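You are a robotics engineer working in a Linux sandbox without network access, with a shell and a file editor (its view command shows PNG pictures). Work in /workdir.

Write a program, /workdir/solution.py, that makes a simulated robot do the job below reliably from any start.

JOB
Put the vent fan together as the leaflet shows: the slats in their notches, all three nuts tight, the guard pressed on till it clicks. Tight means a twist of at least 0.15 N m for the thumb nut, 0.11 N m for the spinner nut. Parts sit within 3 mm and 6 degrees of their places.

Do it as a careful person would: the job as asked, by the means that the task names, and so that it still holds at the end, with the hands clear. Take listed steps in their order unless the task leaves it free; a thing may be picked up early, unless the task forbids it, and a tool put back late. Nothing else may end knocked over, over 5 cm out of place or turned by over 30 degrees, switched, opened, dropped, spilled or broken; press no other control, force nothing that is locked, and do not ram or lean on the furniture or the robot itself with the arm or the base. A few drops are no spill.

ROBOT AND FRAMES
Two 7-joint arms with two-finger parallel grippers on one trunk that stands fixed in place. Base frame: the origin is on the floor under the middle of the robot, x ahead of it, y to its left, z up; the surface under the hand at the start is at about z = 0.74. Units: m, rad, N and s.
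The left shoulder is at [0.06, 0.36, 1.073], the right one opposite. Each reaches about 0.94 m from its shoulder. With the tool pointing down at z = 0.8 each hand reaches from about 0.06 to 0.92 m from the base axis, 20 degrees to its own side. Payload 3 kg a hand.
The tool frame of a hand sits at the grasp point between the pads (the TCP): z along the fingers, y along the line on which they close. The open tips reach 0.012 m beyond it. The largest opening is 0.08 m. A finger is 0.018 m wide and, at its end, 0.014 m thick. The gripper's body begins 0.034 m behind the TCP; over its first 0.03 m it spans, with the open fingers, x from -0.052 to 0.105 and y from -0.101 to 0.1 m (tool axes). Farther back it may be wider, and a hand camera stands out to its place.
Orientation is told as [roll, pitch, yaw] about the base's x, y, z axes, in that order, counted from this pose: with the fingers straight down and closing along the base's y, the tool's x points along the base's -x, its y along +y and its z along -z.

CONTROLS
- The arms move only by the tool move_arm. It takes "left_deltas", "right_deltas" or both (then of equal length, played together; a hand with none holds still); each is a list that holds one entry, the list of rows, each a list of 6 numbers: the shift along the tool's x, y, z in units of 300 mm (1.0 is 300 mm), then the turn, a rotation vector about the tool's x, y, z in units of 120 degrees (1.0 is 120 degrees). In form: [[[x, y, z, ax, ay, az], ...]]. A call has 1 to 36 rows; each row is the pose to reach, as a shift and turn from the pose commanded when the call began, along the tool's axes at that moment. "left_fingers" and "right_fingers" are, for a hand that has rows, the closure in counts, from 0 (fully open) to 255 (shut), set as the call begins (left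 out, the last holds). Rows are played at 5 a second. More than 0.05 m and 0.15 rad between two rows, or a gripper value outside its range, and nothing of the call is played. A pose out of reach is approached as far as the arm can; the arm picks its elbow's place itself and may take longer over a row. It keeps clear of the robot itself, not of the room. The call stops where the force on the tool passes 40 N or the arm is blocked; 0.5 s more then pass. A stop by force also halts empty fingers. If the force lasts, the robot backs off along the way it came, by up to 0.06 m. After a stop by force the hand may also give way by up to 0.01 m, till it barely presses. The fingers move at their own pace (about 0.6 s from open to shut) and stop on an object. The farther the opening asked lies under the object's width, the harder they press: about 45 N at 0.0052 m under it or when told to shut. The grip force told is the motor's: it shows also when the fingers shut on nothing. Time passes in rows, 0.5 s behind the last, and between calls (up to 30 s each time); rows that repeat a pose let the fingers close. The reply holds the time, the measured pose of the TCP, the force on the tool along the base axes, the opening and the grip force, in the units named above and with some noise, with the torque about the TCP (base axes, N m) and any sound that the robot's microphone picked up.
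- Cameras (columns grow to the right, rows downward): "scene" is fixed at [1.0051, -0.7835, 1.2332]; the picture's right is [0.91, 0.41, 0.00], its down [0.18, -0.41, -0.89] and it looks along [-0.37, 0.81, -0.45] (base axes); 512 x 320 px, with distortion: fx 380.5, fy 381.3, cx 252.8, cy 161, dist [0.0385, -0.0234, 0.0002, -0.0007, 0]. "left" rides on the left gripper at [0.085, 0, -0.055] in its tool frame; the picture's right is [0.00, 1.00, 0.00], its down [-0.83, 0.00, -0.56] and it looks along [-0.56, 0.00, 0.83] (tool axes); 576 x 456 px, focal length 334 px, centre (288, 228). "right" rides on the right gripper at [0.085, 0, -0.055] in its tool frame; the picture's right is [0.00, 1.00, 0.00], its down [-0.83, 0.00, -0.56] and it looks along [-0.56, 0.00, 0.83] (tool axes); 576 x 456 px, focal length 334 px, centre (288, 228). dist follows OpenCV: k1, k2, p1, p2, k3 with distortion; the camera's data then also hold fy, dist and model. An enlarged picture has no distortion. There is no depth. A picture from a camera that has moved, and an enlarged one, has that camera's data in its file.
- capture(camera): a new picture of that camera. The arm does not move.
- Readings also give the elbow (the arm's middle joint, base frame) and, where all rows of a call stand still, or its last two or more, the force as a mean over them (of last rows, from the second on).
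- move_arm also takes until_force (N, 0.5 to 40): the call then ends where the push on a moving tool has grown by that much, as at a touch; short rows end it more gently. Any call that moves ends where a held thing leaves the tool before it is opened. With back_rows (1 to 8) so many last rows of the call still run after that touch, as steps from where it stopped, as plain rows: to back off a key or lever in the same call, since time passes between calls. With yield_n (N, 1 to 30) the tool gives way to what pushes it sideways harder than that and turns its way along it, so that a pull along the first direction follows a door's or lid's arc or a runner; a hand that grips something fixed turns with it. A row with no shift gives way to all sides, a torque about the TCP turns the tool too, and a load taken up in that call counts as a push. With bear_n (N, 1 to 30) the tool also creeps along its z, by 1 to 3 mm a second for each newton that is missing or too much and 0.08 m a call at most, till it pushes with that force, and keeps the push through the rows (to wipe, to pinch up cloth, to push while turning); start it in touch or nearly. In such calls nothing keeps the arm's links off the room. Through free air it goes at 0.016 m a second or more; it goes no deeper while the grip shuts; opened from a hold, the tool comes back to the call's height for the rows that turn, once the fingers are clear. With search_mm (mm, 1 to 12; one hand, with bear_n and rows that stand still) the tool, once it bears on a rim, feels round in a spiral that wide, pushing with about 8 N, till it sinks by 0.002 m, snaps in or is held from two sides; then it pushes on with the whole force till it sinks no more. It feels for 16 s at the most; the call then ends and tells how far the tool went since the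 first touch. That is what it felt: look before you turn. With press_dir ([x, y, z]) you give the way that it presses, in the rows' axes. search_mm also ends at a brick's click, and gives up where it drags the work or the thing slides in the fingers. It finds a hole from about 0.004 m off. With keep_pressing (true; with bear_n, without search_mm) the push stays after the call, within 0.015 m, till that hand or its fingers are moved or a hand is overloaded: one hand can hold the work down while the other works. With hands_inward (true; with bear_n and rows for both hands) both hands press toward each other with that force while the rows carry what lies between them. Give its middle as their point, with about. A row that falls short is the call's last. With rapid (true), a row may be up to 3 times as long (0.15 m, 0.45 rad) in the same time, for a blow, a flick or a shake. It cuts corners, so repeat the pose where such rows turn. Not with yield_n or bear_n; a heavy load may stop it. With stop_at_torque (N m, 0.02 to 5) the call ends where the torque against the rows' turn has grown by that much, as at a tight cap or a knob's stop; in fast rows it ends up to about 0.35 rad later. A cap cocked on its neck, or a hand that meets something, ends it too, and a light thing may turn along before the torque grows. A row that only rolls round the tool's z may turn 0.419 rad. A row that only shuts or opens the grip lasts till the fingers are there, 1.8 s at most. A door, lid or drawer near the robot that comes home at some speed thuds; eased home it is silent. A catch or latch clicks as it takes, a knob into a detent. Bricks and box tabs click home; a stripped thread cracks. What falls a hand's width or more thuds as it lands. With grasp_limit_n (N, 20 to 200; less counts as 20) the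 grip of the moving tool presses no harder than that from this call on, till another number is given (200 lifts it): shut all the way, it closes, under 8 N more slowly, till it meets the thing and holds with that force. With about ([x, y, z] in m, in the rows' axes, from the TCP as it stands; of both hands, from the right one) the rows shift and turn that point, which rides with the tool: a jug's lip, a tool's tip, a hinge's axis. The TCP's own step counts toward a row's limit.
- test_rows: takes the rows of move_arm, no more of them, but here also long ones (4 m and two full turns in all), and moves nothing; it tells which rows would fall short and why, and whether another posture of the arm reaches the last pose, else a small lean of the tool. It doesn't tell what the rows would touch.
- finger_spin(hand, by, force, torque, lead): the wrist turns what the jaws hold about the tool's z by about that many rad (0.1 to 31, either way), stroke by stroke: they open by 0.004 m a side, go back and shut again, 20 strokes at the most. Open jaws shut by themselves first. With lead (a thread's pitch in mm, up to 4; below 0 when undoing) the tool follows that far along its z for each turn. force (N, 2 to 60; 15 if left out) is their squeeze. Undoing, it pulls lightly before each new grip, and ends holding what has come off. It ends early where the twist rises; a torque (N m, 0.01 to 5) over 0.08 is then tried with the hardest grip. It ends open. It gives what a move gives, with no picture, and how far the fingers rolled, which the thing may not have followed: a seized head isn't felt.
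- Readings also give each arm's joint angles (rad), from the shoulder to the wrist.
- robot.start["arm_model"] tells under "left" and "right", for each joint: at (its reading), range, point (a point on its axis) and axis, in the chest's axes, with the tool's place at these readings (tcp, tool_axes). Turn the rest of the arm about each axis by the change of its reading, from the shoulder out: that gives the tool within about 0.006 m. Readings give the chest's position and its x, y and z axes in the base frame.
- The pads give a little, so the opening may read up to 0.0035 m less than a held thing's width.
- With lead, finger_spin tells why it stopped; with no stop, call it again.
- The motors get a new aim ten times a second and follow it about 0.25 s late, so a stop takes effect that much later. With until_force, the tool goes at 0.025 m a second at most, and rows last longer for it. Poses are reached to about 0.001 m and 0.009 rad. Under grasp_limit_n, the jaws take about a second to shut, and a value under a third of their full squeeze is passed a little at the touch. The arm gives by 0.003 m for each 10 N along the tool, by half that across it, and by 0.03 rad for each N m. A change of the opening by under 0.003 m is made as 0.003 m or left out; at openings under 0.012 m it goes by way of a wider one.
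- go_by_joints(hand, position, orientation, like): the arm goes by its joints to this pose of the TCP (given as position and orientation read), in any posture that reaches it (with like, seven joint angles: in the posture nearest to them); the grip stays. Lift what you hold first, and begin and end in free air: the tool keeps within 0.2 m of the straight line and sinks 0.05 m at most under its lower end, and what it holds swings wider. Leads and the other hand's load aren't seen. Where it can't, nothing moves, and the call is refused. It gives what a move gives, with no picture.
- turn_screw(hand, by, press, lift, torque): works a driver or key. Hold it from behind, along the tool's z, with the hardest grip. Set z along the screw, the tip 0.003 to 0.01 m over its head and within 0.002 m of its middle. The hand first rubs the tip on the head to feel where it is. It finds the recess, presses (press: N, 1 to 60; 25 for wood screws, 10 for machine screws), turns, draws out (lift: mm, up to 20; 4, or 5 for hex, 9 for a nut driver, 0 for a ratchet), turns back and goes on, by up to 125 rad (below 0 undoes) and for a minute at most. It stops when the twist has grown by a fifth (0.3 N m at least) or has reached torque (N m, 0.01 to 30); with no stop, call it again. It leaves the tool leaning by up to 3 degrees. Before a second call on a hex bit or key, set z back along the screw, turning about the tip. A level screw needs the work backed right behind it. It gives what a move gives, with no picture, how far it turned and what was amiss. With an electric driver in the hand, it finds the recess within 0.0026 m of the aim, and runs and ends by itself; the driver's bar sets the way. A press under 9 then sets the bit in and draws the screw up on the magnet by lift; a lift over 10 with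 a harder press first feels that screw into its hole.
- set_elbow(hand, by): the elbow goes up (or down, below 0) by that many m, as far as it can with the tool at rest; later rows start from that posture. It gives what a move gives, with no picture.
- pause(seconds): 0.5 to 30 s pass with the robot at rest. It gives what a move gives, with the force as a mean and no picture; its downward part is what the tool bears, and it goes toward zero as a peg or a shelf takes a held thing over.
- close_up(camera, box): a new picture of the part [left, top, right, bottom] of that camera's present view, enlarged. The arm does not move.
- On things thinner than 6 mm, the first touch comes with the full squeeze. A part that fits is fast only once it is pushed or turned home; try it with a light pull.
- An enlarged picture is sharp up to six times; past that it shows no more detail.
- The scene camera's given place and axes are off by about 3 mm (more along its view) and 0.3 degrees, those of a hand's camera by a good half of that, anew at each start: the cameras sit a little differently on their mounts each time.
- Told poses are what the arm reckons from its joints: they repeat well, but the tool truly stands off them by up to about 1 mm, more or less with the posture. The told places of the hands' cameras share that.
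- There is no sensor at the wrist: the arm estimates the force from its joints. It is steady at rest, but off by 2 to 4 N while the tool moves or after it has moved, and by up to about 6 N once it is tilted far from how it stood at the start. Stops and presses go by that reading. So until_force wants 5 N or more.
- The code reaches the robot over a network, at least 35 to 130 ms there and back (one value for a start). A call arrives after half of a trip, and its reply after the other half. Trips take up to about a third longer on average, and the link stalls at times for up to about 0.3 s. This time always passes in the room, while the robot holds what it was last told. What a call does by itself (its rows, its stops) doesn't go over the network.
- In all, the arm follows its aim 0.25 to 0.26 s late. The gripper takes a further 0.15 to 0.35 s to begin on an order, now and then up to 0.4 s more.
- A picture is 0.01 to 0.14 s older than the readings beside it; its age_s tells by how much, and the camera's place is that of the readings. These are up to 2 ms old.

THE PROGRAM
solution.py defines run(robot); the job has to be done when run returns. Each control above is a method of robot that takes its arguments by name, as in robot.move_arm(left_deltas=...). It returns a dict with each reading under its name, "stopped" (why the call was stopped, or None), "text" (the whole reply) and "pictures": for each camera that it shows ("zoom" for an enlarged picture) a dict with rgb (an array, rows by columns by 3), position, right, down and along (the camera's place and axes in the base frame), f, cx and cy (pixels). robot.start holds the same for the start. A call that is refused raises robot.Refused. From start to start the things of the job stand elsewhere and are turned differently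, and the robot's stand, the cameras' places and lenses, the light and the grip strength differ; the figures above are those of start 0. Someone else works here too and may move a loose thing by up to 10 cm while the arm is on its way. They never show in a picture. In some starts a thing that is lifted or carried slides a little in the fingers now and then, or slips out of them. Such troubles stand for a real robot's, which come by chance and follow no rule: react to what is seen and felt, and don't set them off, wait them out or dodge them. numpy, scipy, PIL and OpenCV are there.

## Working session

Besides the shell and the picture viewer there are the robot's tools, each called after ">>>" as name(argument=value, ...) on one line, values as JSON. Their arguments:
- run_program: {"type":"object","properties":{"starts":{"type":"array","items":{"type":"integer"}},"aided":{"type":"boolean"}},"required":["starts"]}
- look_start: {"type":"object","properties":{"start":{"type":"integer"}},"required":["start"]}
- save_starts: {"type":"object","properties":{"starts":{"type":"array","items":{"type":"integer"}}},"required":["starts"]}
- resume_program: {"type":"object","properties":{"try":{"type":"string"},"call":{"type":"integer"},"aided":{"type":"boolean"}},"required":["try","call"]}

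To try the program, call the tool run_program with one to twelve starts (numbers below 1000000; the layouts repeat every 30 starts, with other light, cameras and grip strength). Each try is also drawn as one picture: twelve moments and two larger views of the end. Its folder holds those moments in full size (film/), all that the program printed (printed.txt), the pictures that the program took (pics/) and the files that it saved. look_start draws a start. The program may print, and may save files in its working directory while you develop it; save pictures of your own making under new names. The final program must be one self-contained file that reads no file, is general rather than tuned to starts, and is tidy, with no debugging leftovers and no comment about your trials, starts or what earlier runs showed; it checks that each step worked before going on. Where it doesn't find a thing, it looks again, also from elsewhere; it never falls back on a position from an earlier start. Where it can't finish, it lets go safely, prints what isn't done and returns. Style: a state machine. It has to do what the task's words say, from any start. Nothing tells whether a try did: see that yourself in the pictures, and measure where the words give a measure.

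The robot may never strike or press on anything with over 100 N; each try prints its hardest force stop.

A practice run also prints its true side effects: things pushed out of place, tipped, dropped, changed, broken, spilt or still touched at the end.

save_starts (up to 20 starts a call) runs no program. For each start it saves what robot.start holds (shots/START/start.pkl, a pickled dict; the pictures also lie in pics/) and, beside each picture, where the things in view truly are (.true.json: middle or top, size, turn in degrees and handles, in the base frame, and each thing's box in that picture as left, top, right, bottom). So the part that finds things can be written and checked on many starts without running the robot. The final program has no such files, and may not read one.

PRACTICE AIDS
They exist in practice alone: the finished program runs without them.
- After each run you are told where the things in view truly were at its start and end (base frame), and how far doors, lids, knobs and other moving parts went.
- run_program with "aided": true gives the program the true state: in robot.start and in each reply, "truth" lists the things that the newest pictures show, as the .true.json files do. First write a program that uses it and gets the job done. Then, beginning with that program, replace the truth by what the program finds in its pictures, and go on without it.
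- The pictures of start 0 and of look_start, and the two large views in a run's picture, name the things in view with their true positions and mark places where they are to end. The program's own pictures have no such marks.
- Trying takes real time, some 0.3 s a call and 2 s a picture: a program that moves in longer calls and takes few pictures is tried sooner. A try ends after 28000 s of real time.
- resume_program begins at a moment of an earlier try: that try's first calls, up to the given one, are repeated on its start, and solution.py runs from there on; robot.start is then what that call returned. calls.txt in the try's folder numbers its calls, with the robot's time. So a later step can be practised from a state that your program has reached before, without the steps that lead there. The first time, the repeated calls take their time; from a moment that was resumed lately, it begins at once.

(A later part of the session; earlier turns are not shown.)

```bash
cd /workdir && cat src/p1_geometry.py src/p2_shapes.py
```

```text
from collections import Counter
from contextlib import suppress
from dataclasses import dataclass

import cv2
import numpy as np
from scipy.spatial.transform import Rotation

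MM = 0.001
DEG = np.pi / 180


# ---------------------------------------------------------------- geometry

def pose_of(place=(0, 0, 0), axes=np.eye(3)):
    pose = np.eye(4)
    pose[:3, :3], pose[:3, 3] = axes, place
    return pose


def spin(vector):
    return Rotation.from_rotvec(vector).as_matrix()


def upright(x, y, z, yaw=0.0):
    return pose_of((x, y, z), spin([0, 0, yaw]))


def raised(pose, rise):
    return pose_of((0, 0, rise)) @ pose


def at_height(pose, z):
    return raised(pose, z - pose[2, 3])


def carry(pose, points):
    return np.asarray(points, float) @ pose[:3, :3].T + pose[:3, 3]


def shifted(pose, x=0.0, y=0.0, z=0.0):
    """The pose moved along its own axes."""
    return pose @ pose_of((x, y, z))


def inverse(pose):
    return np.linalg.inv(pose)


def angles_of(pose):
    return Rotation.from_matrix(pose[:3, :3]).as_euler("xyz")


def posed(place, angles):
    return pose_of(place, Rotation.from_euler("xyz", angles).as_matrix())


def unrolled(pose):
    """The pose turned about its x axis till its y axis is level."""
    return posed(pose[:3, 3], angles_of(pose) * (0, 1, 1))


def yaw_of(pose):
    return np.arctan2(pose[1, 0], pose[0, 0])


def tilt_of(pose):
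    return np.arccos(np.clip(pose[2, 2], -1, 1))


def levelled(pose):
    return upright(*pose[:3, 3], yaw_of(pose))


def wrap(angle, period=2 * np.pi):
    return (angle + period / 2) % period - period / 2


def apart(one, other):
    """The level distance between two poses."""
    return np.linalg.norm(one[:2, 3] - other[:2, 3])


def step_between(one, other):
    """The shift and the rotation vector that lead from one pose to another, in the first one's axes."""
    step = inverse(one) @ other
    return np.r_[step[:3, 3], Rotation.from_matrix(step[:3, :3]).as_rotvec()]


def gap(one, other):
    """The distance and the angle between two poses."""
    return np.linalg.norm(step_between(one, other).reshape(2, 3), axis=1)


def ring(radius, z, count=12):
    turn = np.linspace(0, 2 * np.pi, count, endpoint=False)
    return np.c_[radius * np.cos(turn), radius * np.sin(turn), np.full(count, z)]


class Shape:
    """A thing's model, given in mm: its sharp edges, its solid bodies and some coloured spots.

    period is the turn after which it looks the same (0 for a round thing).
    """

    def __init__(self, spacing, period=2 * np.pi):
        self.spacing, self.period = spacing, period
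        self.points, self.tangents, self.walls = np.zeros((0, 3)), np.zeros((0, 3)), np.zeros(0)
        self.posts, self.boxes, self.tubes, self.spots = [], [], [], []

    def _add(self, points, tangents, wall=0):
        self.points = np.vstack([self.points, points * MM])
        self.tangents = np.vstack([self.tangents, np.broadcast_to(tangents, points.shape)])
        self.walls = np.r_[self.walls, np.full(len(points), wall * MM)]

    def line(self, start, end, wall=0):
        """wall is the height of an upright face below the line that looks to its right."""
        start, end = np.array(start, float), np.array(end, float)
        length = np.linalg.norm(end - start)
        count = max(2, round(length / self.spacing))
        self._add(start + np.outer((np.arange(count) + 0.5) / count, end - start), (end - start) / length, wall)

    def rectangle(self, x0, x1, y0, y1, z, wall=0):
        corners = [(x0, y0, z), (x1, y0, z), (x1, y1, z), (x0, y1, z)]
        for i in range(4):
            self.line(corners[i - 1], corners[i], wall)

    def circle(self, radius, z, x=0.0, y=0.0):
        unit = ring(1, 0, max(16, round(2 * np.pi * radius / self.spacing)))
        self._add(radius * unit + (x, y, z), np.cross((0, 0, 1), unit))

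    def post(self, radius, z0, z1):
        """An upright cylinder about the origin, seen by its two flanks."""
        self.posts.append((radius * MM, np.arange(z0, z1, self.spacing) * MM))

    def box(self, x0, x1, y0, y1, z0, z1):
        self.boxes.append(np.sort([[x0, y0, z0], [x1, y1, z1]], axis=0) * MM)

    def tube(self, outer, z0, z1, inner=0.0, x=0.0, y=0.0):
        self.tubes.append(np.array([outer, inner, z0, z1, x, y]) * MM)

    def paint(self, colour, points):
        self.spots.append((colour, np.array(points, float) * MM))

    def outline(self, eye):
        """Points on the edges as the eye sees them, and the edges' directions there.

        A wall that is seen nearly edge-on shows its foot, not its top.
        """
        rays = eye - self.points
        breadth = self.walls * (np.cross(self.tangents, (0, 0, 1)) * rays).sum(1) / np.linalg.norm(rays, axis=1)
        sunk = np.outer(self.walls * (breadth > 0) * (breadth < 3.5 * MM), (0, 0, 1))
        points, tangents = [self.points - sunk], [self.tangents]
        aside = np.cross((0, 0, 1), eye) / np.linalg.norm(eye[:2])
        for radius, heights in self.posts:
            for side in (-1, 1):
                points.append(side * radius * aside + np.outer(heights, (0, 0, 1)))
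                tangents.append(np.tile((0, 0, 1), (len(heights), 1)))
        return np.vstack(points), np.vstack(tangents)

    def hides(self, eye, points, grow):
        """Which of the points the bodies, grown by a margin, hide from the eye (all in the thing's axes)."""
        rays = points - eye
        rays[np.abs(rays) < 1e-9] = 1e-9
        hidden = np.zeros(len(points), bool)
        for low, high in self.boxes:
            ends = np.sort([(low - grow - eye) / rays, (high + grow - eye) / rays], axis=0)
            hidden |= np.maximum(ends[0].max(1), 0) < np.minimum(ends[1].min(1), 1)
        for outer, inner, z0, z1, x, y in self.tubes:
            ends = np.sort([(z0 - grow - eye[2]) / rays[:, 2], (z1 + grow - eye[2]) / rays[:, 2]], axis=0)
            first, last = np.maximum(ends[0], 0), np.minimum(ends[1], 1)
            start, flat = eye[:2] - (x, y), rays[:, :2]
            nearest = np.clip(-(flat @ start) / (flat ** 2).sum(1), first, last)
            reach = [np.linalg.norm(start + flat * t[:, None], axis=1) for t in (nearest, first, last)]
            hidden |= (first < last) & (reach[0] < outer + grow) & (np.maximum(*reach[1:]) > inner - grow)
        return hidden


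# ---------------------------------------------------------------- the things
# A part's origin is the middle of its underside. A hand's axes are the base's when it points down at yaw 0.

TABLE, TRAY_FLOOR, TRAY_RIM = 0.74, 0.744, 0.754
LEAFLET_SLOPE = 1.75

# In the frame's axes, in mm: the notches' x, the studs' x and -y, and the heights at which the parts sit.
NOTCHES = (32, 4, -24, -52)
STUD = 66
SLAT_SEAT, HOUSING_SEAT, NUT_SEAT, WHEEL_SEAT, SPINNER_SEAT, GUARD_SEAT = 6, 16, 20, 56, 78, 74


def finger_shape(opening):
    shape = Shape(0.5)
    for side in (-1, 1):
        pad = side * opening / MM / 2
        shape.box(-9, 9, pad, pad + side * 14, -9, 6)
        shape.box(-10.5, 10.5, pad + side * 8, pad + side * 22, 4, 14)
        shape.box(-11, 11, pad + side * 10, pad + side * 28, 14, 40)
    return shape


def pad_shape():
    """The edges of the fully open fingers' pads."""
    shape = Shape(0.5)
    for side in (-1, 1):
        for x, z in ((-8.8, -8.77), (-8.8, 6.12), (8.8, 6.14)):
            shape.line((x, side * 42, z), (x, side * 47.5, z))
        shape.line((-8.8, side * 49.44, -7), (-8.8, side * 49.44, 5))
    return shape


def frame_shape():
    """x points to the label."""
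    shape = Shape(2.0)
    shape.rectangle(-80, 80, -80, 80, 16, wall=16)
    shape.rectangle(63.7, 75.5, -30, 30, 16.35)
    for side in (-1, 1):
        shape.line((side * 58.5, -54, 16), (side * 58.5, 54, 16))
        for x in NOTCHES:
            shape.line((x + 6, side * 56, 16), (x + 22, side * 56, 16))
            shape.line((x - 3, side * 65.3, 16), (x + 3, side * 65.3, 16))
        shape.box(side * 58.5, side * 80, -80, 80, 0, 16)
        shape.box(-80, 80, side * 65.5, side * 80, 0, 16)
        shape.tube(2.5, 16, 30, x=side * STUD, y=-side * STUD)
    shape.paint("white", [(x, y, 16) for x in (-70, -35, 0, 35) for y in (-73, 73)] + [(-70, 0, 16)])
    shape.paint("red", [(x, y, 16) for x in (66, 70, 73) for y in (-27, -15, 0, 15, 27)])
    return shape


def stud_shape():
    """A stud above the housing's plate."""
    shape = Shape(0.4, 0)
    shape.post(2.45, 2.5, 9)
    return shape


def slat_shape():
    """x runs along the ridge, y to the flap's free edge."""
    shape = Shape(1.5)
    shape.rectangle(-55, 55, -3.8, 3.8, 9)
    shape.line((-55, 22.2, 1.5), (55, 22.2, 1.5))
    for side in (-1, 1):
        shape.line((side * 55, 6, 1.5), (side * 55, 22, 1.5))
        shape.line((side * 55, 6, 0), (side * 55, 22, 0))
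    shape.box(-55, 55, -3.8, 3.8, 0, 9)
    shape.box(-55, 55, 0, 22, 0, 1.5)
    shape.box(-64, 64, -2.7, 2.7, 2, 7)
    shape.paint("grey", [(x, y, z) for x in (-48, -24, 0, 24, 48) for y, z in ((0, 9), (17, 1.5))])
    return shape


def tube_shape(lift):
    """The housing's tube on its plate."""
    shape = Shape(2.0, np.pi / 2)
    shape.circle(55.5, lift + 66)
    shape.circle(52, lift + 66)
    shape.box(-77, 77, -77, 77, lift, lift + 4)
    shape.tube(55.5, lift, lift + 66, inner=52)
    shape.paint("white", [(x * a, y * b, lift + 4) for x, y in ((70, 40), (40, 70)) for a in (-1, 1) for b in (-1, 1)])
    return shape


def housing_shape():
    """Without its holes, which alone tell its corners apart."""
    shape = tube_shape(0)
    shape.rectangle(-77.1, 77.1, -77.1, 77.1, 4, wall=4)
    shape.circle(19.1, 40.5)
    shape.circle(2, 72)
    shape.tube(21, 0, 39)
    shape.tube(3, 0, 71)
    return shape


def holes_shape():
    shape = Shape(1.0, np.pi)
    for side in (-1, 1):
        shape.circle(3.75, 4, x=side * STUD, y=-side * STUD)
    return shape


def case_shape():
    """The frame with the housing on it."""
    shape = tube_shape(16)
    shape.rectangle(-80, 80, -80, 80, 16, wall=16)
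    return shape


def nut_shape():
    shape = Shape(1.0, 0)
    shape.circle(11.4, 16.7)
    shape.circle(3.4, 17)
    shape.circle(11.4, 5)
    shape.tube(11.4, 5, 16.7)
    shape.paint("black", ring(7, 16.7, 8))
    return shape


def wheel_shape():
    shape = Shape(1.5, 0)
    shape.circle(15.85, 21.6)
    shape.circle(3.55, 21.3)
    shape.tube(15.8, 0, 21.3)
    shape.tube(48, 0, 14)
    shape.paint("teal", ring(10, 21.6, 8))
    return shape


def spinner_shape():
    shape = Shape(1.0, 0)
    shape.circle(10, 16.8)
    shape.circle(11.7, 13)
    shape.circle(11.6, 2)
    shape.tube(11.6, 2, 13)
    shape.tube(10, 0, 16.8)
    shape.paint("orange", ring(7, 16.8, 8))
    return shape


def guard_shape(lift=0, period=0):
    shape = Shape(2.0, period)
    for radius, z in ((60, 11.3), (50.7, 11.3), (15.9, 41.6), (60, 0)):
        shape.circle(radius, lift + z)
    shape.tube(60, lift, lift + 11.3, inner=56)
    shape.tube(15.9, lift + 28, lift + 41.6)
    shape.paint("white", ring(55, lift + 11.3))
    shape.paint("white", ring(9, lift + 41.6, 6))
    return shape


def fan_shape():
    """The finished fan."""
    shape = guard_shape(GUARD_SEAT, np.pi / 2)
    shape.rectangle(-80, 80, -80, 80, 16, wall=16)
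    shape.tube(55.5, 16, 82)
    return shape


PADS, FRAME, BARE_STUD, SLAT = pad_shape(), frame_shape(), stud_shape(), slat_shape()
HOUSING, HOLES, CASE, FAN = housing_shape(), holes_shape(), case_shape(), fan_shape()
NUT, WHEEL, SPINNER, GUARD = nut_shape(), wheel_shape(), spinner_shape(), guard_shape()
```

```bash
cd /workdir && cat src/p3_vision.py
```

```text
# ---------------------------------------------------------------- seeing

ALONG = np.array([85.0, 0.0, -125.0]) / np.hypot(85.0, 125.0)
MOUNT = pose_of((-0.085, 0.0, 0.055), np.c_[(0, 1, 0), np.cross(ALONG, (0, 1, 0)), ALONG])
CHROMA_GAIN = 2.0
FAINTEST_EDGE = 0.012
CELL = 2 * MM
DIRECTIONS = 12
ASKEW = (0.01, 0.01, 0.01, 0.3, 0.3, 0.1)


def ramp(value, none, full):
    return np.clip((value - none) / (full - none), 0, 1)


class View:
    """A hand camera's picture with the poses of hand and camera."""

    def __init__(self, picture, place, opening, mount):
        told = np.c_[picture["right"], picture["down"], picture["along"]]
        self.hand = pose_of(place, Rotation.from_matrix(told @ MOUNT[:3, :3].T).as_matrix())
        self.camera = self.hand @ mount
        self.focal, self.centre = picture["f"], np.array([picture["cx"], picture["cy"]]) - 0.5
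        self.rgb = np.asarray(picture["rgb"])[..., :3]
        self.fingers = finger_shape(opening)
        self.colours = self.colour_maps()
        light = self.rgb.astype(np.float32)
        grey = light.mean(2, keepdims=True)
        self.tones = cv2.GaussianBlur(grey + CHROMA_GAIN * cv2.GaussianBlur(light - grey, (0, 0), 0.7), (0, 0), 0.7)

    def project(self, points):
        local = carry(inverse(self.camera), points)
        depth = np.maximum(local[..., 2:], 1e-3)
        return self.focal * local[..., :2] / depth + self.centre, depth[..., 0]

    def contains(self, pixels, border=3):
        return ((pixels > border) & (pixels < np.array(self.rgb.shape[1::-1]) - 1 - border)).all(-1)

    def sees(self, points, others=()):
        """Which points lie in the picture, clear of the fingers and of other (shape, pose) pairs."""
        seen = self.contains(self.project(points)[0])
        for shape, pose in [(self.fingers, self.hand), *others]:
            back = inverse(pose)
            seen &= ~shape.hides(carry(back, self.camera[:3, 3]), carry(back, points), 0.7 * MM)
        return seen

    @staticmethod
    def sample(image, pixels):
        pixels = pixels.astype(np.float32)
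        return cv2.remap(image, pixels[..., 0], pixels[..., 1], cv2.INTER_LINEAR, borderMode=cv2.BORDER_REPLICATE)

    def colour_maps(self):
        """How well each pixel has each colour, from 0 to 1."""
        red, green, blue = np.moveaxis(cv2.GaussianBlur(self.rgb.astype(np.float32), (0, 0), 0.7), 2, 0)
        light = (red + green + blue) / 3 + 10
        warmth, tint = (red - blue) / light / 0.03, (green - (red + blue) / 2) / light / 0.03
        neutral = ramp(np.abs(tint), 3.5, 2)
        return {"green": ramp(tint, 2.5, 4.5) * ramp(warmth, -11, -7),
                "teal": ramp(tint, 2, 4) * ramp(warmth, -4, -8),
                "orange": ramp(tint, -5, -3) * ramp(warmth, 12, 18),
                "red": ramp(tint, -1.5, -4),
                "grey": neutral * ramp(warmth, 8, 4) * ramp(light, 50, 90),
                "white": neutral * ramp(warmth, 10, 6) * ramp(light, 100, 150),
                "black": neutral * ramp(light, 160, 120)}

    def painted(self, shape, pose, others=()):
        """How well the thing's coloured spots are borne out; those out of sight don't count."""
        match = 1.0
        for colour, spots in shape.spots:
            points = carry(pose, spots)
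            seen = self.sees(points, others) & ~shape.hides(carry(inverse(pose), self.camera[:3, 3]), spots, -1 * MM)
            if seen.any():
                match = min(match, self.sample(self.colours[colour], self.project(points[seen])[0][None]).mean())
        return match

    def flatten(self, image, xs, ys, z):
        """The image as a map of the level plane at height z, and where it covers that plane."""
        pixels = self.project(np.stack(np.broadcast_arrays(xs[:, None], ys[None], z), -1))[0]
        return self.sample(image, pixels), self.contains(pixels)

    def edge_maps(self, xs, ys, z):
        """For each direction, how clearly an edge runs across it on the level plane at height z."""
        tones, covered = self.flatten(self.tones, xs, ys, z)
        along_x, along_y = np.gradient(cv2.GaussianBlur(tones, (0, 0), 0.6), axis=(0, 1))
        doubled = ((along_x + 1j * along_y) ** 2).mean(2)
        strength = covered * ramp(np.sqrt(np.abs(doubled)) / (tones.mean(2) + 25), 0.008, 0.04)
        doubled /= np.abs(doubled) + 1e-6
        turns = np.exp(-2j * np.pi * np.arange(DIRECTIONS) / DIRECTIONS)
        return [cv2.dilate(np.float32(strength * ramp((doubled * turn).real, 0.4, 0.9)), None) for turn in turns]

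    def edges(self, shape, pose, reach, others=()):
        """Looks across each visible model edge, up to reach (m) either way, for the picture's edge."""
        eye = carry(inverse(pose), self.camera[:3, 3])
        outline, tangents = shape.outline(eye)
        points = carry(pose, outline)
        keep = self.sees(points, others) & ~shape.hides(eye, outline, -0.15 * MM)
        if not keep.any():
            return None
        points = points[keep]
        pixels, depth = self.project(points)
        along = self.project(points + 1e-4 * tangents[keep] @ pose[:3, :3].T)[0] - pixels
        along /= np.linalg.norm(along, axis=1, keepdims=True) + 1e-12
        across = along[:, ::-1] * (-1, 1)
        scale = self.focal / depth
        span = np.maximum(reach * scale, 2.0)
        steps = np.arange(-np.ceil(span.max()) - 1.5, np.ceil(span.max()) + 1.6, 0.5)
        lines = pixels[:, None] + steps[None, :, None] * across[:, None]
        width = np.clip(0.3 * shape.spacing * MM * scale, 0.7, 3.0)[:, None, None] * along[:, None]
        profile = sum(self.sample(self.tones, lines + side * width) for side in (-1, 0, 1)) / 3
        slope = np.linalg.norm(profile[:, 2:] - profile[:, :-2], axis=2) / np.sqrt(3)
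        before, here, after, steps = slope[:, :-2], slope[:, 1:-1], slope[:, 2:], steps[2:-2]
        contrast = here / (profile[:, 2:-2].mean(2) + 25)
        peaks = (here >= before) & (here > after) & (contrast > FAINTEST_EDGE) & (np.abs(steps) <= span[:, None])
        merit = peaks * np.sqrt(np.minimum(contrast, 0.25)) * np.exp(-(steps / span[:, None]) ** 2)
        rows, best = np.arange(len(points)), merit.argmax(1)
        before, here, after = before[rows, best], here[rows, best], after[rows, best]
        offset = steps[best] + 0.25 * (after - before) / np.maximum(2 * here - before - after, 1e-6)
        weight = peaks[rows, best] * np.minimum(contrast[rows, best] / 0.06, 1.0)
        weight = weight / (1 + (offset / np.maximum(0.35 * span, 0.8)) ** 2)
        # How the offset, in pixels, changes as the point moves.
        local = np.c_[across, -(across * (pixels - self.centre)).sum(1) / self.focal] * scale[:, None]
        return {"points": points, "tangents": tangents[keep], "offset": offset, "weight": weight, "scale": scale,
                "found": peaks[rows, best], "gain": local @ self.camera[:3, :3].T}


def fit(shape, guess, views, spread, reach=3 * MM, others=(), prior=None):
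    """Moves a pose till the model's edges lie on the pictures' edges.

    spread gives how far the pose may lie off the prior: shifts along and turns about the base's axes.
    Returns the pose and its support: the share of the model's visible edges that the pictures bear out,
    as the geometric mean over those along its x and those along its y.
    """
    pose, prior = guess.copy(), guess if prior is None else prior
    stiffness = 1 / np.square(spread)
    for span in np.r_[np.geomspace(reach, 0.4 * MM, 7), [0.4 * MM] * 2]:
        error = np.r_[prior[:3, 3] - pose[:3, 3], Rotation.from_matrix(prior[:3, :3] @ pose[:3, :3].T).as_rotvec()]
        normal, pull, hits, ways = np.diag(stiffness), stiffness * error, [], []
        for view in views:
            edges = view.edges(shape, pose, span, others)
            if edges is None:
                continue
            rows = np.c_[edges["gain"], np.cross(edges["points"] - pose[:3, 3], edges["gain"])]
            weight = edges["weight"] / (1 + (0.25 * MM * edges["scale"]) ** 2)
            normal = normal + rows.T @ (rows * weight[:, None])
            pull = pull + rows.T @ (weight * edges["offset"])
            hits.extend(edges["found"] & (np.abs(edges["offset"]) < np.maximum(0.35 * MM * edges["scale"], 0.8)))
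            ways.extend(edges["tangents"][:, :2] ** 2 + 0.02)
        if len(hits) < 12:
            return guess, 0.0
        step = np.linalg.solve(normal, pull)
        pose = pose_of(pose[:3, 3] + step[:3], spin(step[3:]) @ pose[:3, :3])
    return pose, np.sqrt(np.prod(np.dot(hits, ways) / np.sum(ways, axis=0)))


def candidates(shape, view, centre, radius, floor, count):
    """Rough poses of an upright thing about a place, the likeliest first."""
    extent = np.linalg.norm(shape.points[:, :2], axis=1).max()
    margin, size = int(extent / CELL) + 2, 2 * int(radius / CELL) + 1
    axis = (np.arange(2 * (size + 2 * margin)) / 2 - size // 2 - margin) * CELL
    xs, ys = centre[0] + axis, centre[1] + axis
    chosen = np.linspace(0, len(shape.points) - 1, 70).astype(int)
    points, tangents = shape.points[chosen], shape.tangents[chosen]
    heights = np.round(points[:, 2] / MM)
    edges = {z: [m[::2, ::2].copy() for m in view.edge_maps(xs, ys, floor + z * MM)] for z in set(heights)}
    paints = [np.multiply(*view.flatten(view.colours[colour], xs[::2], ys[::2], floor + spots[:, 2].mean()))
              for colour, spots in shape.spots]

    def mean_at(maps, places):
        cells = np.round(places[:, :2] / CELL).astype(int) + margin
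        return sum(m[i:i + size, j:j + size] for m, (i, j) in zip(maps, cells)) / len(cells)

    best, best_yaw = np.zeros((size, size), np.float32), np.zeros((size, size))
    for yaw in np.arange(0, max(shape.period, 1e-6), 1.5 * CELL / extent):
        turn = upright(0, 0, 0, yaw)
        across = np.arctan2(tangents[:, 1], tangents[:, 0]) + yaw + np.pi / 2
        bins = np.round(across / np.pi * DIRECTIONS).astype(int) % DIRECTIONS
        score = mean_at([edges[z][b] for z, b in zip(heights, bins)], carry(turn, points))
        for paint, (_, spots) in zip(paints, shape.spots):
            score *= 0.2 + 0.8 * np.minimum(mean_at([paint] * len(spots), carry(turn, spots)) / 0.7, 1)
        best_yaw[score > best] = yaw
        best = np.maximum(best, score)
    poses = []
    while len(poses) < count and best.max() > 0.25:
        i, j = np.unravel_index(best.argmax(), best.shape)
        poses.append(upright(xs[2 * (i + margin)], ys[2 * (j + margin)], floor, best_yaw[i, j]))
        best[max(i - 3, 0):i + 4, max(j - 3, 0):j + 4] = 0
    return poses


def lying(shape, rise=0.1 * MM):
    """The spread for fit of a thing that lies level."""
    return 0.01, 0.01, rise, 1e-6, 1e-6, 0.1 if shape.period else 1e-6


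def best_of(shape, views, fits, least, spacing):
    """Those (pose, support) pairs that have the thing's colours and no better one beside them, the best first."""
    found = []
    for pose, support in sorted(fits, key=lambda pair: -pair[1]):
        if support > least and all(gap(pose, other)[0] > spacing for other, _ in found):
            if max(view.painted(shape, pose) for view in views) > 0.4:
                found.append((pose, support))
    return found


def find(shape, view, centre, radius, floor, count=4):
    """The upright things of this shape about a place, as (pose, support), the best borne out first."""
    fits = [fit(shape, guess, [view], lying(shape)) for guess in candidates(shape, view, centre, radius, floor, count)]
    return best_of(shape, [view], fits, 0.5, 20 * MM)


def find_askew(shape, views, centre, radius, floors):
    """Like find, for things that may be tilted and lie at any of these heights; it takes views from two places."""
    leans = [pose_of(axes=spin(turn)) for turn in np.r_[[(0, 0, 0)], ring(12 * DEG, 0, 4)]]
    guesses = [guess for floor in floors for view in views for guess in candidates(shape, view, centre, radius, floor, 3)]
    rough = [fit(shape, guess, views, ASKEW, 5 * MM) for guess in guesses]
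    fits = [fit(shape, pose @ lean, views, ASKEW, 5 * MM) for pose, _ in best_of(shape, views, rough, 0.2, 5 * MM)[:8]
            for lean in leans]
    return best_of(shape, views, rough + fits, 0.6, 15 * MM)


def find_tray(view):
    """The corners of the green tray nearest the middle of the view, or None."""
    xs, ys = np.arange(0.3, 1.0, CELL), view.hand[1, 3] + np.arange(-0.4, 0.4, CELL)
    green = np.multiply(*view.flatten(view.colours["green"], xs, ys, TRAY_RIM)) > 0.5
    patches = cv2.morphologyEx(np.uint8(green), cv2.MORPH_OPEN, np.ones((2, 2)))
    outlines = [cv2.convexHull(c) for c in cv2.findContours(patches, cv2.RETR_EXTERNAL, cv2.CHAIN_APPROX_SIMPLE)[0]]
    largest = max(outlines, key=cv2.contourArea, default=None)
    if largest is None or not 0.055 < cv2.contourArea(largest) * CELL ** 2 < 0.095:
        return None
    return cv2.boxPoints(cv2.minAreaRect(largest))[:, ::-1] * CELL + (xs[0], ys[0])


def find_leaflet(views, limit):
    """A pose on the leaflet's foot, facing forward: the foremost long white edge behind a limit; or None."""
    xs, ys = np.arange(0.25, limit + 0.05, MM), np.arange(-0.45, 0.45, MM)
    edges = np.max([view.edge_maps(xs, ys, TABLE)[0] * view.flatten(view.colours["white"], xs - 3 * MM, ys, TABLE)[0]
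                    for view in views], axis=0)
    edges[xs > limit] = 0
    slants = np.arange(-0.15, 0.15, 0.005)
    lengths = np.array([View.sample(edges, np.stack(np.broadcast_arrays(
        np.arange(len(ys)), np.arange(len(xs))[:, None] - slant * ys / MM), -1)).sum(1) * MM for slant in slants])
    long = np.flatnonzero(lengths.max(0) > 0.22)
    if not len(long):
        return None
    lengths[:, :max(long[-1] - 8, 0)] = 0
    slant, row = np.unravel_index(lengths.argmax(), lengths.shape)
    return upright(xs[row], 0, TABLE, slants[slant])


def find_mount(view):
    """How the camera sits on the hand, from where it sees the fully open fingers; and the support."""
    view.fingers = Shape(1)
    shifts = [MOUNT[:3, :3] @ (0, down, along) for down in (-2, 0, 2) for along in (-7, -3.5, 0, 3.5, 7)]
    fits = [fit(PADS, view.hand @ pose_of(shift * MM), [view], [3 * MM] * 3 + [0.0025] * 3, prior=view.hand)
            for shift in shifts]
    hand, support = max(fits, key=lambda pair: pair[1])
    return inverse(hand) @ view.camera, support
```

```bash
cd /workdir && cat src/p4_arm.py src/p5_bench.py
```

```text
# ---------------------------------------------------------------- the arms

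FLIP = np.array([-1.0, 1.0, -1.0])
WIDEST = 0.08
TRAVEL = 0.89


class Setback(Exception):
    """A step didn't work out."""


class Link:
    """The robot, its latest readings and what it has heard."""

    def __init__(self, robot):
        self.robot, self.reply, self.sounds = robot, robot.start, []

    def call(self, control, **arguments):
        try:
            self.reply = getattr(self.robot, control)(**arguments)
        except self.robot.Refused as refusal:
            raise Setback(f"{control} was refused: {refusal}") from refusal
        self.sounds += [line for line in self.reply["text"].splitlines() if line.startswith("heard")]
        return self.reply

    def heard(self, *words):
        return any(word in sound for sound in self.sounds for word in words)


class Arm:
    """One arm with its gripper and camera.

    Rows count from the commanded pose, which the arm misses by a little each time. So that pose is kept
    as the aim, and is drawn toward the readings only slowly.
    """

    def __init__(self, link, side):
        self.link, self.side = link, side
        self.sign = 1 if side == "left" else -1
        self.shoulder = np.array([0.06, self.sign * 0.36, 1.073])
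        self.mount = MOUNT
        self.aim, self.trust = self.pose, 1

    def reading(self, name):
        return self.link.reply[f"{self.side}_{name}"]

    @property
    def pose(self):
        return posed(self.reading("position"), self.reading("orientation"))

    @property
    def opening(self):
        return self.reading("opening")

    def wrist(self, pose):
        """How far the wrist is turned from the middle of its range at this pose."""
        x, y, _ = pose[:3, 3] - self.shoulder
        return wrap(yaw_of(pose) - np.arctan2(y, x) + self.sign * 45 * DEG)

    def slack(self, pose):
        """How far inside the arm's reach a pose lies; the wrist's range counts 0.1 m a radian."""
        reach = 0.81 - np.linalg.norm(pose[:2, 3] - self.shoulder[:2])
        return min(reach, 0.1 * (155 * DEG - abs(self.wrist(pose))))

    def line(self, start, end, stride):
        """Poses along the straight way, turning the way that the wrist can."""
        first, last = (np.r_[pose[:3, 3], angles_of(pose)] for pose in (start, end))
        change = last - first
        change[5] = self.wrist(end) - self.wrist(start) + wrap(change[5] - self.wrist(end) + self.wrist(start))
        count = int(max(np.linalg.norm(change[:3]) / stride, np.linalg.norm(change[3:]) / 0.13)) + 1
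        steps = first + np.outer(np.arange(1, count + 1) / count, change)
        return [posed(step[:3], step[3:]) for step in steps]

    def send(self, rows, opening=None, **options):
        """Plays rows of shift (m) and turn (rad) in the hand's axes; tells why the call was stopped, if it was."""
        rows = np.array(rows, float)
        options[f"{self.side}_deltas"] = [(rows * np.r_[FLIP / 0.3, FLIP / (120 * DEG)]).tolist()]
        if opening is not None:
            options[f"{self.side}_fingers"] = round(255 * (1 - opening / WIDEST))
        stopped = self.link.call("move_arm", **options)["stopped"]
        self.aim = self.aim @ pose_of(rows[-1, :3], spin(rows[-1, 3:]))
        if stopped and ("until_force" not in options or "held thing" in stopped):
            self.aim, self.trust = self.pose, 1
            raise Setback(f"the {self.side} arm was stopped: {stopped}")
        return stopped

    def play(self, poses, opening=None, **options):
        return self.send([step_between(self.aim, pose) for pose in poses], opening, **options)

    def follow(self, poses, opening=None):
        """Goes through the poses, where nothing should be in the way."""
        for i in range(0, len(poses), 20):
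            part = poses[i:i + 20]
            self.play(part + part[-1:], opening)
            distance, turn = gap(self.pose, self.aim)
            self.trust = 1 if distance > 2.5 * MM or turn > 1.2 * DEG else min(self.trust + 1, 8)
            step = step_between(self.aim, self.pose) / self.trust
            self.aim = self.aim @ pose_of(step[:3], spin(step[3:]))
            if distance > 12 * MM or turn > 4 * DEG:
                raise Setback(f"the {self.side} arm fell short")

    def go(self, *targets, opening=None, stride=0.035):
        ends = [self.aim, *targets]
        self.follow([pose for start, end in zip(ends, targets) for pose in self.line(start, end, stride)], opening)

    def travel(self, target, opening=None):
        """Goes up, across and down."""
        corners = [at_height(pose, TRAVEL) for pose in (self.aim, target) if pose[2, 3] < TRAVEL - 5 * MM]
        self.go(*corners, target, opening=opening)

    def lower(self, target):
        """Goes gently to a pose nearby and stops at a touch; gives the height by which it fell short."""
        start = self.aim
        if self.play(self.line(start, target, max(4 * MM, gap(start, target)[0] / 30)), until_force=7):
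            self.aim = min(self.line(start, target, 0.2 * MM), key=lambda pose: gap(pose, self.pose)[0])
        return self.pose[2, 3] - target[2, 3]

    def rise(self, height):
        self.play(self.line(self.aim, raised(self.aim, height), 0.015))

    def fingers(self, opening):
        self.send([np.zeros(6)], opening)

    def roll(self, angle, sink=0.0, press=0.0):
        """Turns the hand about its own axis, anticlockwise from above; it sinks on the way, and by press at once."""
        count = int(abs(angle) / 0.39) + 1
        shares = np.r_[np.zeros(2 * (press > 0)), np.arange(1, count + 1) / count]
        self.send(np.outer(shares, (0, 0, -sink, 0, 0, angle)) - (0, 0, press, 0, 0, 0))

    def unwind(self):
        """Goes back to the plain posture, in free air, if the shoulder's joints have turned against each other."""
        joints = self.reading("joint angles")
        if abs(joints[2]) > 0.8:
            with suppress(Setback):
                self.link.call("go_by_joints", hand=self.side, like=[joints[0] + joints[2], 0, 0, *joints[3:]],
                               position=self.reading("position"), orientation=self.reading("orientation"))
            self.aim, self.trust = self.pose, 1

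    def look(self):
        picture = self.link.robot.capture(camera=self.side)["pictures"][self.side]
        return View(picture, self.reading("position"), self.opening, self.mount)


# ---------------------------------------------------------------- handling the parts

@dataclass(frozen=True)
class Part:
    """A kind of part and how it is handled; lengths in mm."""
    name: str
    shape: Shape
    side: str       # the arm that handles it
    height: float
    hold: float     # the grasp point's height over its underside
    width: float    # the opening when it is held
    gape: float     # the opening with which the fingers come down
    lift: float     # its underside's height over the table when it is carried

    def fills(self, arm):
        return abs(arm.opening / MM - self.width) < 2


SLAT_PART = Part("slat", SLAT, "left", 9, 15.5, 6.7, 20, 52)
HOUSING_PART = Part("housing", HOUSING, "right", 72, 41, 41.6, 50, 43)
NUT_PART = Part("thumb nut", NUT, "right", 17, 20, 21.6, 34, 40)
WHEEL_PART = Part("fan wheel", WHEEL, "left", 22, 27, 30.8, 42, 52)
SPINNER_PART = Part("spinner nut", SPINNER, "right", 18, 17.5, 21.9, 34, 43)
GUARD_PART = Part("guard", GUARD, "left", 42, 44, 30.5, 45, 43)

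HAND_OUTLINE = MM * np.array([(x, y, 34) for x in (-26, 26) for y in range(-100, 101, 25)]
                             + [(x, y, 48) for x in (-105, -70, 50) for y in (-25, 25)]
                             + [(0, y, -12) for y in (-35, 35)])
FEELERS = MM * np.array([(0, 0), (1.2, 0), (-1.2, 0), (0, 1.2), (0, -1.2), (2.4, 0), (-2.4, 0)])
OVER_TUBE = TABLE + 98 * MM
BERTH = 0.135


@dataclass
class Load:
    """A part in a hand."""
    part: Part
    pose: np.ndarray    # in the hand's axes
    support: float = 0.0


class Bench:
    """What is known of the table, and the skills that the job's steps share."""

    def __init__(self, robot):
        self.link = Link(robot)
        self.arms = {side: Arm(self.link, side) for side in ("left", "right")}
        self.left, self.right = self.arms.values()
        self.trays, self.leaflet = {}, None
        self.work, self.shape = None, FRAME     # where the frame lies, and what it has grown into
        self.spot = None                        # where it should lie
        self.load = None
        self.home = None                        # where the latest part was taken from
        self.fellows = []                       # where the others of its kind are
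        self.stray = None                       # a part that may lie anyhow, and about where
        self.misses = Counter()

    def park(self, arm):
        rest = upright(self.leaflet[0, 3] + 0.03, arm.sign * 0.42, 1.03)
        if gap(arm.pose, rest)[0] > 20 * MM:
            arm.travel(rest)

    def use(self, side):
        """Gives an arm, with the other out of its way."""
        self.park(self.right if side == "left" else self.left)
        return self.arms[side]

    def room(self, arm, hand, beside_tube=False):
        """The least that the hand has to spare: to the leaflet, to its arm's limits and to the housing's tube."""
        points = carry(hand, HAND_OUTLINE)
        ahead = carry(inverse(self.leaflet), points)
        spare = [arm.slack(hand), (ahead[:, 0] + ahead[:, 2] / LEAFLET_SLOPE).min()]
        if beside_tube:
            local = carry(inverse(self.work), points)
            spare.append(np.maximum(np.linalg.norm(local[:, :2], axis=1) - 56 * MM, local[:, 2] - 96 * MM).min())
        return min(*spare, 20 * MM)

    def overlook(self, arm, centre, height):
        """A picture of the table about a place."""
        arm.travel(upright(max(centre[0] - 0.05, self.leaflet[0, 3]), np.clip(centre[1], -0.42, 0.42), height))
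        arm.unwind()
        return arm.look()

    def locate(self, arm):
        """Measures the work anew, looking farther round if it has moved; gives a picture of it."""
        shape, spread = self.shape, lying(self.shape, 1 * MM)
        for ahead, aside, height in ((0, 0, 0.98), (0, 0, 1.05), (0.06, 0.08 * arm.sign, 1.05), (0.06, 0, 1.05)):
            centre = self.work[:2, 3] + (ahead, aside)
            view = self.overlook(arm, centre, height)
            fits = [fit(shape, self.work, [view], spread)]
            if fits[0][1] < 0.8:
                fits += [fit(shape, pose, [view], spread) for pose, _ in find(shape, view, centre, 0.16, TABLE)]
            pose, support = max(fits, key=lambda pair: pair[1])
            if support > 0.65:
                self.work = upright(*pose[:3, 3], yaw_of(self.work) + wrap(yaw_of(pose) - yaw_of(self.work), shape.period))
                if np.linalg.norm(centre - pose[:2, 3]) < 0.04 and height < 1:
                    return view
                return self.overlook(arm, pose[:2, 3], 0.98)
        raise Setback("the work is not in sight")

    def on_work(self, pose):
        return np.abs(carry(inverse(self.work), pose[:3, 3])[:2]).max() < 82 * MM

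    def on_tray(self, pose):
        return any(cv2.pointPolygonTest(np.float32(corners), np.float32(pose[:2, 3]), False) > 0
                   for corners in self.trays.values())

    def seek(self, arm, part):
        """The poses of the loose parts of a kind that lie level: on their tray, or else round about."""
        tray, work = self.trays[part.side].mean(0), self.work[:2, 3]
        for centre in (tray, (tray + work) / 2, tray + (0.1, 0), tray + (0, arm.sign * 0.1), work + (0.08, 0)):
            view = self.overlook(arm, centre, 1.03)
            found = [pose for floor in (TRAY_FLOOR, TABLE) for pose, support in find(part.shape, view, centre, 0.24, floor, 12)
                     if support > 0.75 and self.on_tray(pose) == (floor > TABLE) and not self.on_work(pose)
                     and carry(inverse(self.leaflet), pose[:3, 3])[0] > 0]
            if found and part is HOUSING_PART:
                turns = [found[0] @ upright(0, 0, 0, turn) for turn in (0, np.pi / 2)]
                return [max(turns, key=lambda turn: fit(HOLES, turn, [view], [0.3 * MM] * 3 + [1e-6] * 3, 1 * MM)[1])]
            if found:
                return sorted(found, key=lambda pose: apart(pose, self.work))
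        self.stray = part, self.work
        raise Setback(f"no {part.name} is in sight")

    def choose_grip(self, arm, part, pose, goals=()):
        """The hand's pose in the part's axes that leaves most room, where it is taken and at one of its goals."""
        misses = self.misses[part.name]
        liked = (0 if part.side == "left" else np.pi / 2) + 1.1 * misses
        step = np.pi if part is SLAT_PART else np.pi / 2 if part is HOUSING_PART else np.pi / 12
        along = (0, 0, 20, -20)[misses % 4] if part is SLAT_PART else 0
        grips = [upright(along * MM, 0, part.hold * MM, yaw) for yaw in np.arange(0, 2 * np.pi, step)]

        def merit(grip):
            there = max((self.room(arm, goal @ grip) for goal in goals), default=1)
            here = self.room(arm, unrolled(pose @ grip), self.shape is not FRAME)
            roll, pitch, yaw = angles_of(pose @ grip)
            return min(here, there) + MM * (np.cos(yaw - liked) - 20 * abs(roll) + 5 * pitch)

        return max(grips, key=merit)

    def approach(self, arm, part, pose, grip, spread, views=()):
        """Brings the hand over a part, and measures that twice on the way; gives its pose."""
        shape, hover = part.shape, (part.height - part.hold + 22) * MM
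        arm.travel(shifted(unrolled(pose @ grip), z=hover + 0.1), part.gape * MM)
        far = arm.look()
        pose, support = fit(shape, pose, [far], lying(shape), 4 * MM)
        if support > 0.5:
            self.descend(arm, part, shifted(unrolled(pose @ grip), z=hover))
            near = arm.look()
            support = fit(shape, pose, [near], spread)[1]
        if support < 0.55:
            raise Setback(f"the {part.name} has moved")
        pose, _ = fit(shape, pose, [*views, far, near], spread)
        arm.go(shifted(unrolled(pose @ grip), z=hover))
        return pose

    def descend(self, arm, part, hand, deeper=0.0):
        """Lowers the open fingers to a pose at a part, and so much deeper if nothing is in the way."""
        if arm.lower(raised(hand, -deeper)) > 3 * MM + deeper:
            self.misses[part.name] += 1
            raise Setback(f"the fingers met something at the {part.name}")

    def seize(self, arm, part, pose, grip, deeper=0.0):
        self.descend(arm, part, unrolled(pose @ grip), deeper)
        arm.fingers(0)
        if not part.fills(arm):
            self.misses[part.name] += 1
            self.stray = part, pose
            raise Setback(f"the fingers missed the {part.name}")
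        self.misses[part.name] = 0
        self.load = Load(part, pose_of((inverse(arm.pose) @ pose)[:3, 3] * (1, 0, 1), grip[:3, :3].T))

    def fetch(self, part, goals=(), built_in=()):
        """Finds a part, grips it, and notes how it sits in the fingers."""
        arm, self.fellows = self.use(part.side), list(built_in)
        loose = self.seek(arm, part)
        self.home = loose.pop(self.misses[part.name] % len(loose))
        self.fellows += loose
        grip = self.choose_grip(arm, part, self.home, goals)
        self.seize(arm, part, self.approach(arm, part, self.home, grip, lying(part.shape, 0.7 * MM)), grip)
        pose, self.load.support = fit(part.shape, arm.pose @ self.load.pose, [arm.look()], lying(part.shape, 0.02 * MM))
        if self.load.support < 0.5:
            raise Setback(f"the {part.name} sits badly in the fingers")
        self.load.pose = inverse(arm.pose) @ pose
        return arm

    def hand_for(self, pose):
        """The hand's pose that gives the held part this pose."""
        return pose @ inverse(self.load.pose)

    def turned_for(self, pose, yaw):
        """The pose of a round held part at this place when the hand has this yaw."""
        return upright(*pose[:3, 3], yaw + yaw_of(self.load.pose))

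    def bring(self, arm, pose):
        """Carries the held part to a pose: low, but within a berth of the tube high enough to clear it."""
        goal, drop = self.hand_for(pose), self.load.pose[2, 3]
        low = TABLE + self.load.part.lift * MM - drop
        way = [arm.aim, *arm.line(arm.aim, goal, 5 * MM)]
        near = [hand for hand in way if apart(hand, self.work) < BERTH]
        if self.shape is FRAME or min(apart(hand, self.work) for hand in way) > 0.085:
            corners = [at_height(hand, max(low, arm.aim[2, 3])) for hand in (arm.aim, goal)]
        else:
            corners = [at_height(hand, low) for hand in (arm.aim, near[0]) if apart(arm.aim, self.work) > BERTH]
            corners += [at_height(hand, OVER_TUBE - drop) for hand in (near[0], near[-1])]
            if apart(goal, self.work) > BERTH:
                corners.append(at_height(goal, OVER_TUBE - drop))
        arm.go(*corners, goal, stride=0.02)

    def inspect(self, arm):
        """Checks that the held part still sits in the fingers as it did; gives the picture."""
        load = self.load
        view, expected = arm.look(), arm.pose @ load.pose
        spread = (1 * MM, 1 * MM, 0.3 * MM, 0.02, 0.02, 0.02)
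        fits = [fit(load.part.shape, raised(expected, -sag * MM), [view], spread, 2 * MM) for sag in (0, 3, 6, 9)]
        pose, support = max(fits, key=lambda pair: pair[1] + 0.12 * (pair is fits[0]))
        distance, turn = gap(pose, expected)
        if not load.part.fills(arm) or support < load.support - 0.35 or distance > 2 * MM or turn > 3 * DEG:
            raise Setback(f"the {load.part.name} has slid in the fingers")
        return view

    def measure(self, shape, guess, views, spread, others=()):
        """Fits a shape to pictures in which the held part hides some of it."""
        others = [*others, *((self.load.part.shape, view.hand @ self.load.pose) for view in views)]
        return fit(shape, guess, views, spread, others=others)

    def confirm(self, shape, guess, views, others=()):
        """The pose of the work, or of a part of it, as seen past the held part."""
        pose, support = self.measure(shape, guess, views, lying(shape, 0.7 * MM), others)
        if support < 0.5 or apart(pose, guess) > 5 * MM:
            raise Setback("the work isn't where it was")
        return pose

    def set_down(self, arm, pose, hover, allowed):
        """Lowers the held part to a pose; where it lands more than allowed above it, feels round for the way in."""
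        for x, y in FEELERS:
            hand = shifted(self.hand_for(pose), x, y)
            arm.go(at_height(arm.aim, hand[2, 3] + hover), raised(hand, hover), stride=0.02)
            if arm.lower(raised(hand, -2 * MM)) < allowed + 2 * MM:
                return
        raise Setback(f"the {self.load.part.name} doesn't go into its place")

    def release(self, arm, gape):
        arm.rise(0.5 * MM)
        arm.fingers(gape * MM)
        self.load = None

    def put_back(self, arm):
        """Lays the held part down where it was taken from."""
        part, home = self.load.part, self.home
        if not part.shape.period:
            home = self.turned_for(home, np.pi / 2 * (part.side == "right"))
        homes = [home @ upright(0, 0, 0, turn) for turn in (0, np.pi)]
        home = max(homes, key=lambda home: self.room(arm, self.hand_for(home)))
        self.bring(arm, raised(home, 20 * MM))
        arm.lower(self.hand_for(raised(home, -4 * MM)))
        self.release(arm, part.gape)
        self.stray = None

    def clear_hands(self):
        """Lets go of whatever is gripped, and lifts the hands."""
        for arm in self.arms.values():
            if arm.reading("gripper_force") > 5:
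                arm.fingers(arm.opening + 10 * MM)
            if arm.pose[2, 3] < TRAVEL - 5 * MM:
                arm.go(at_height(arm.aim, TRAVEL), stride=0.02)
```

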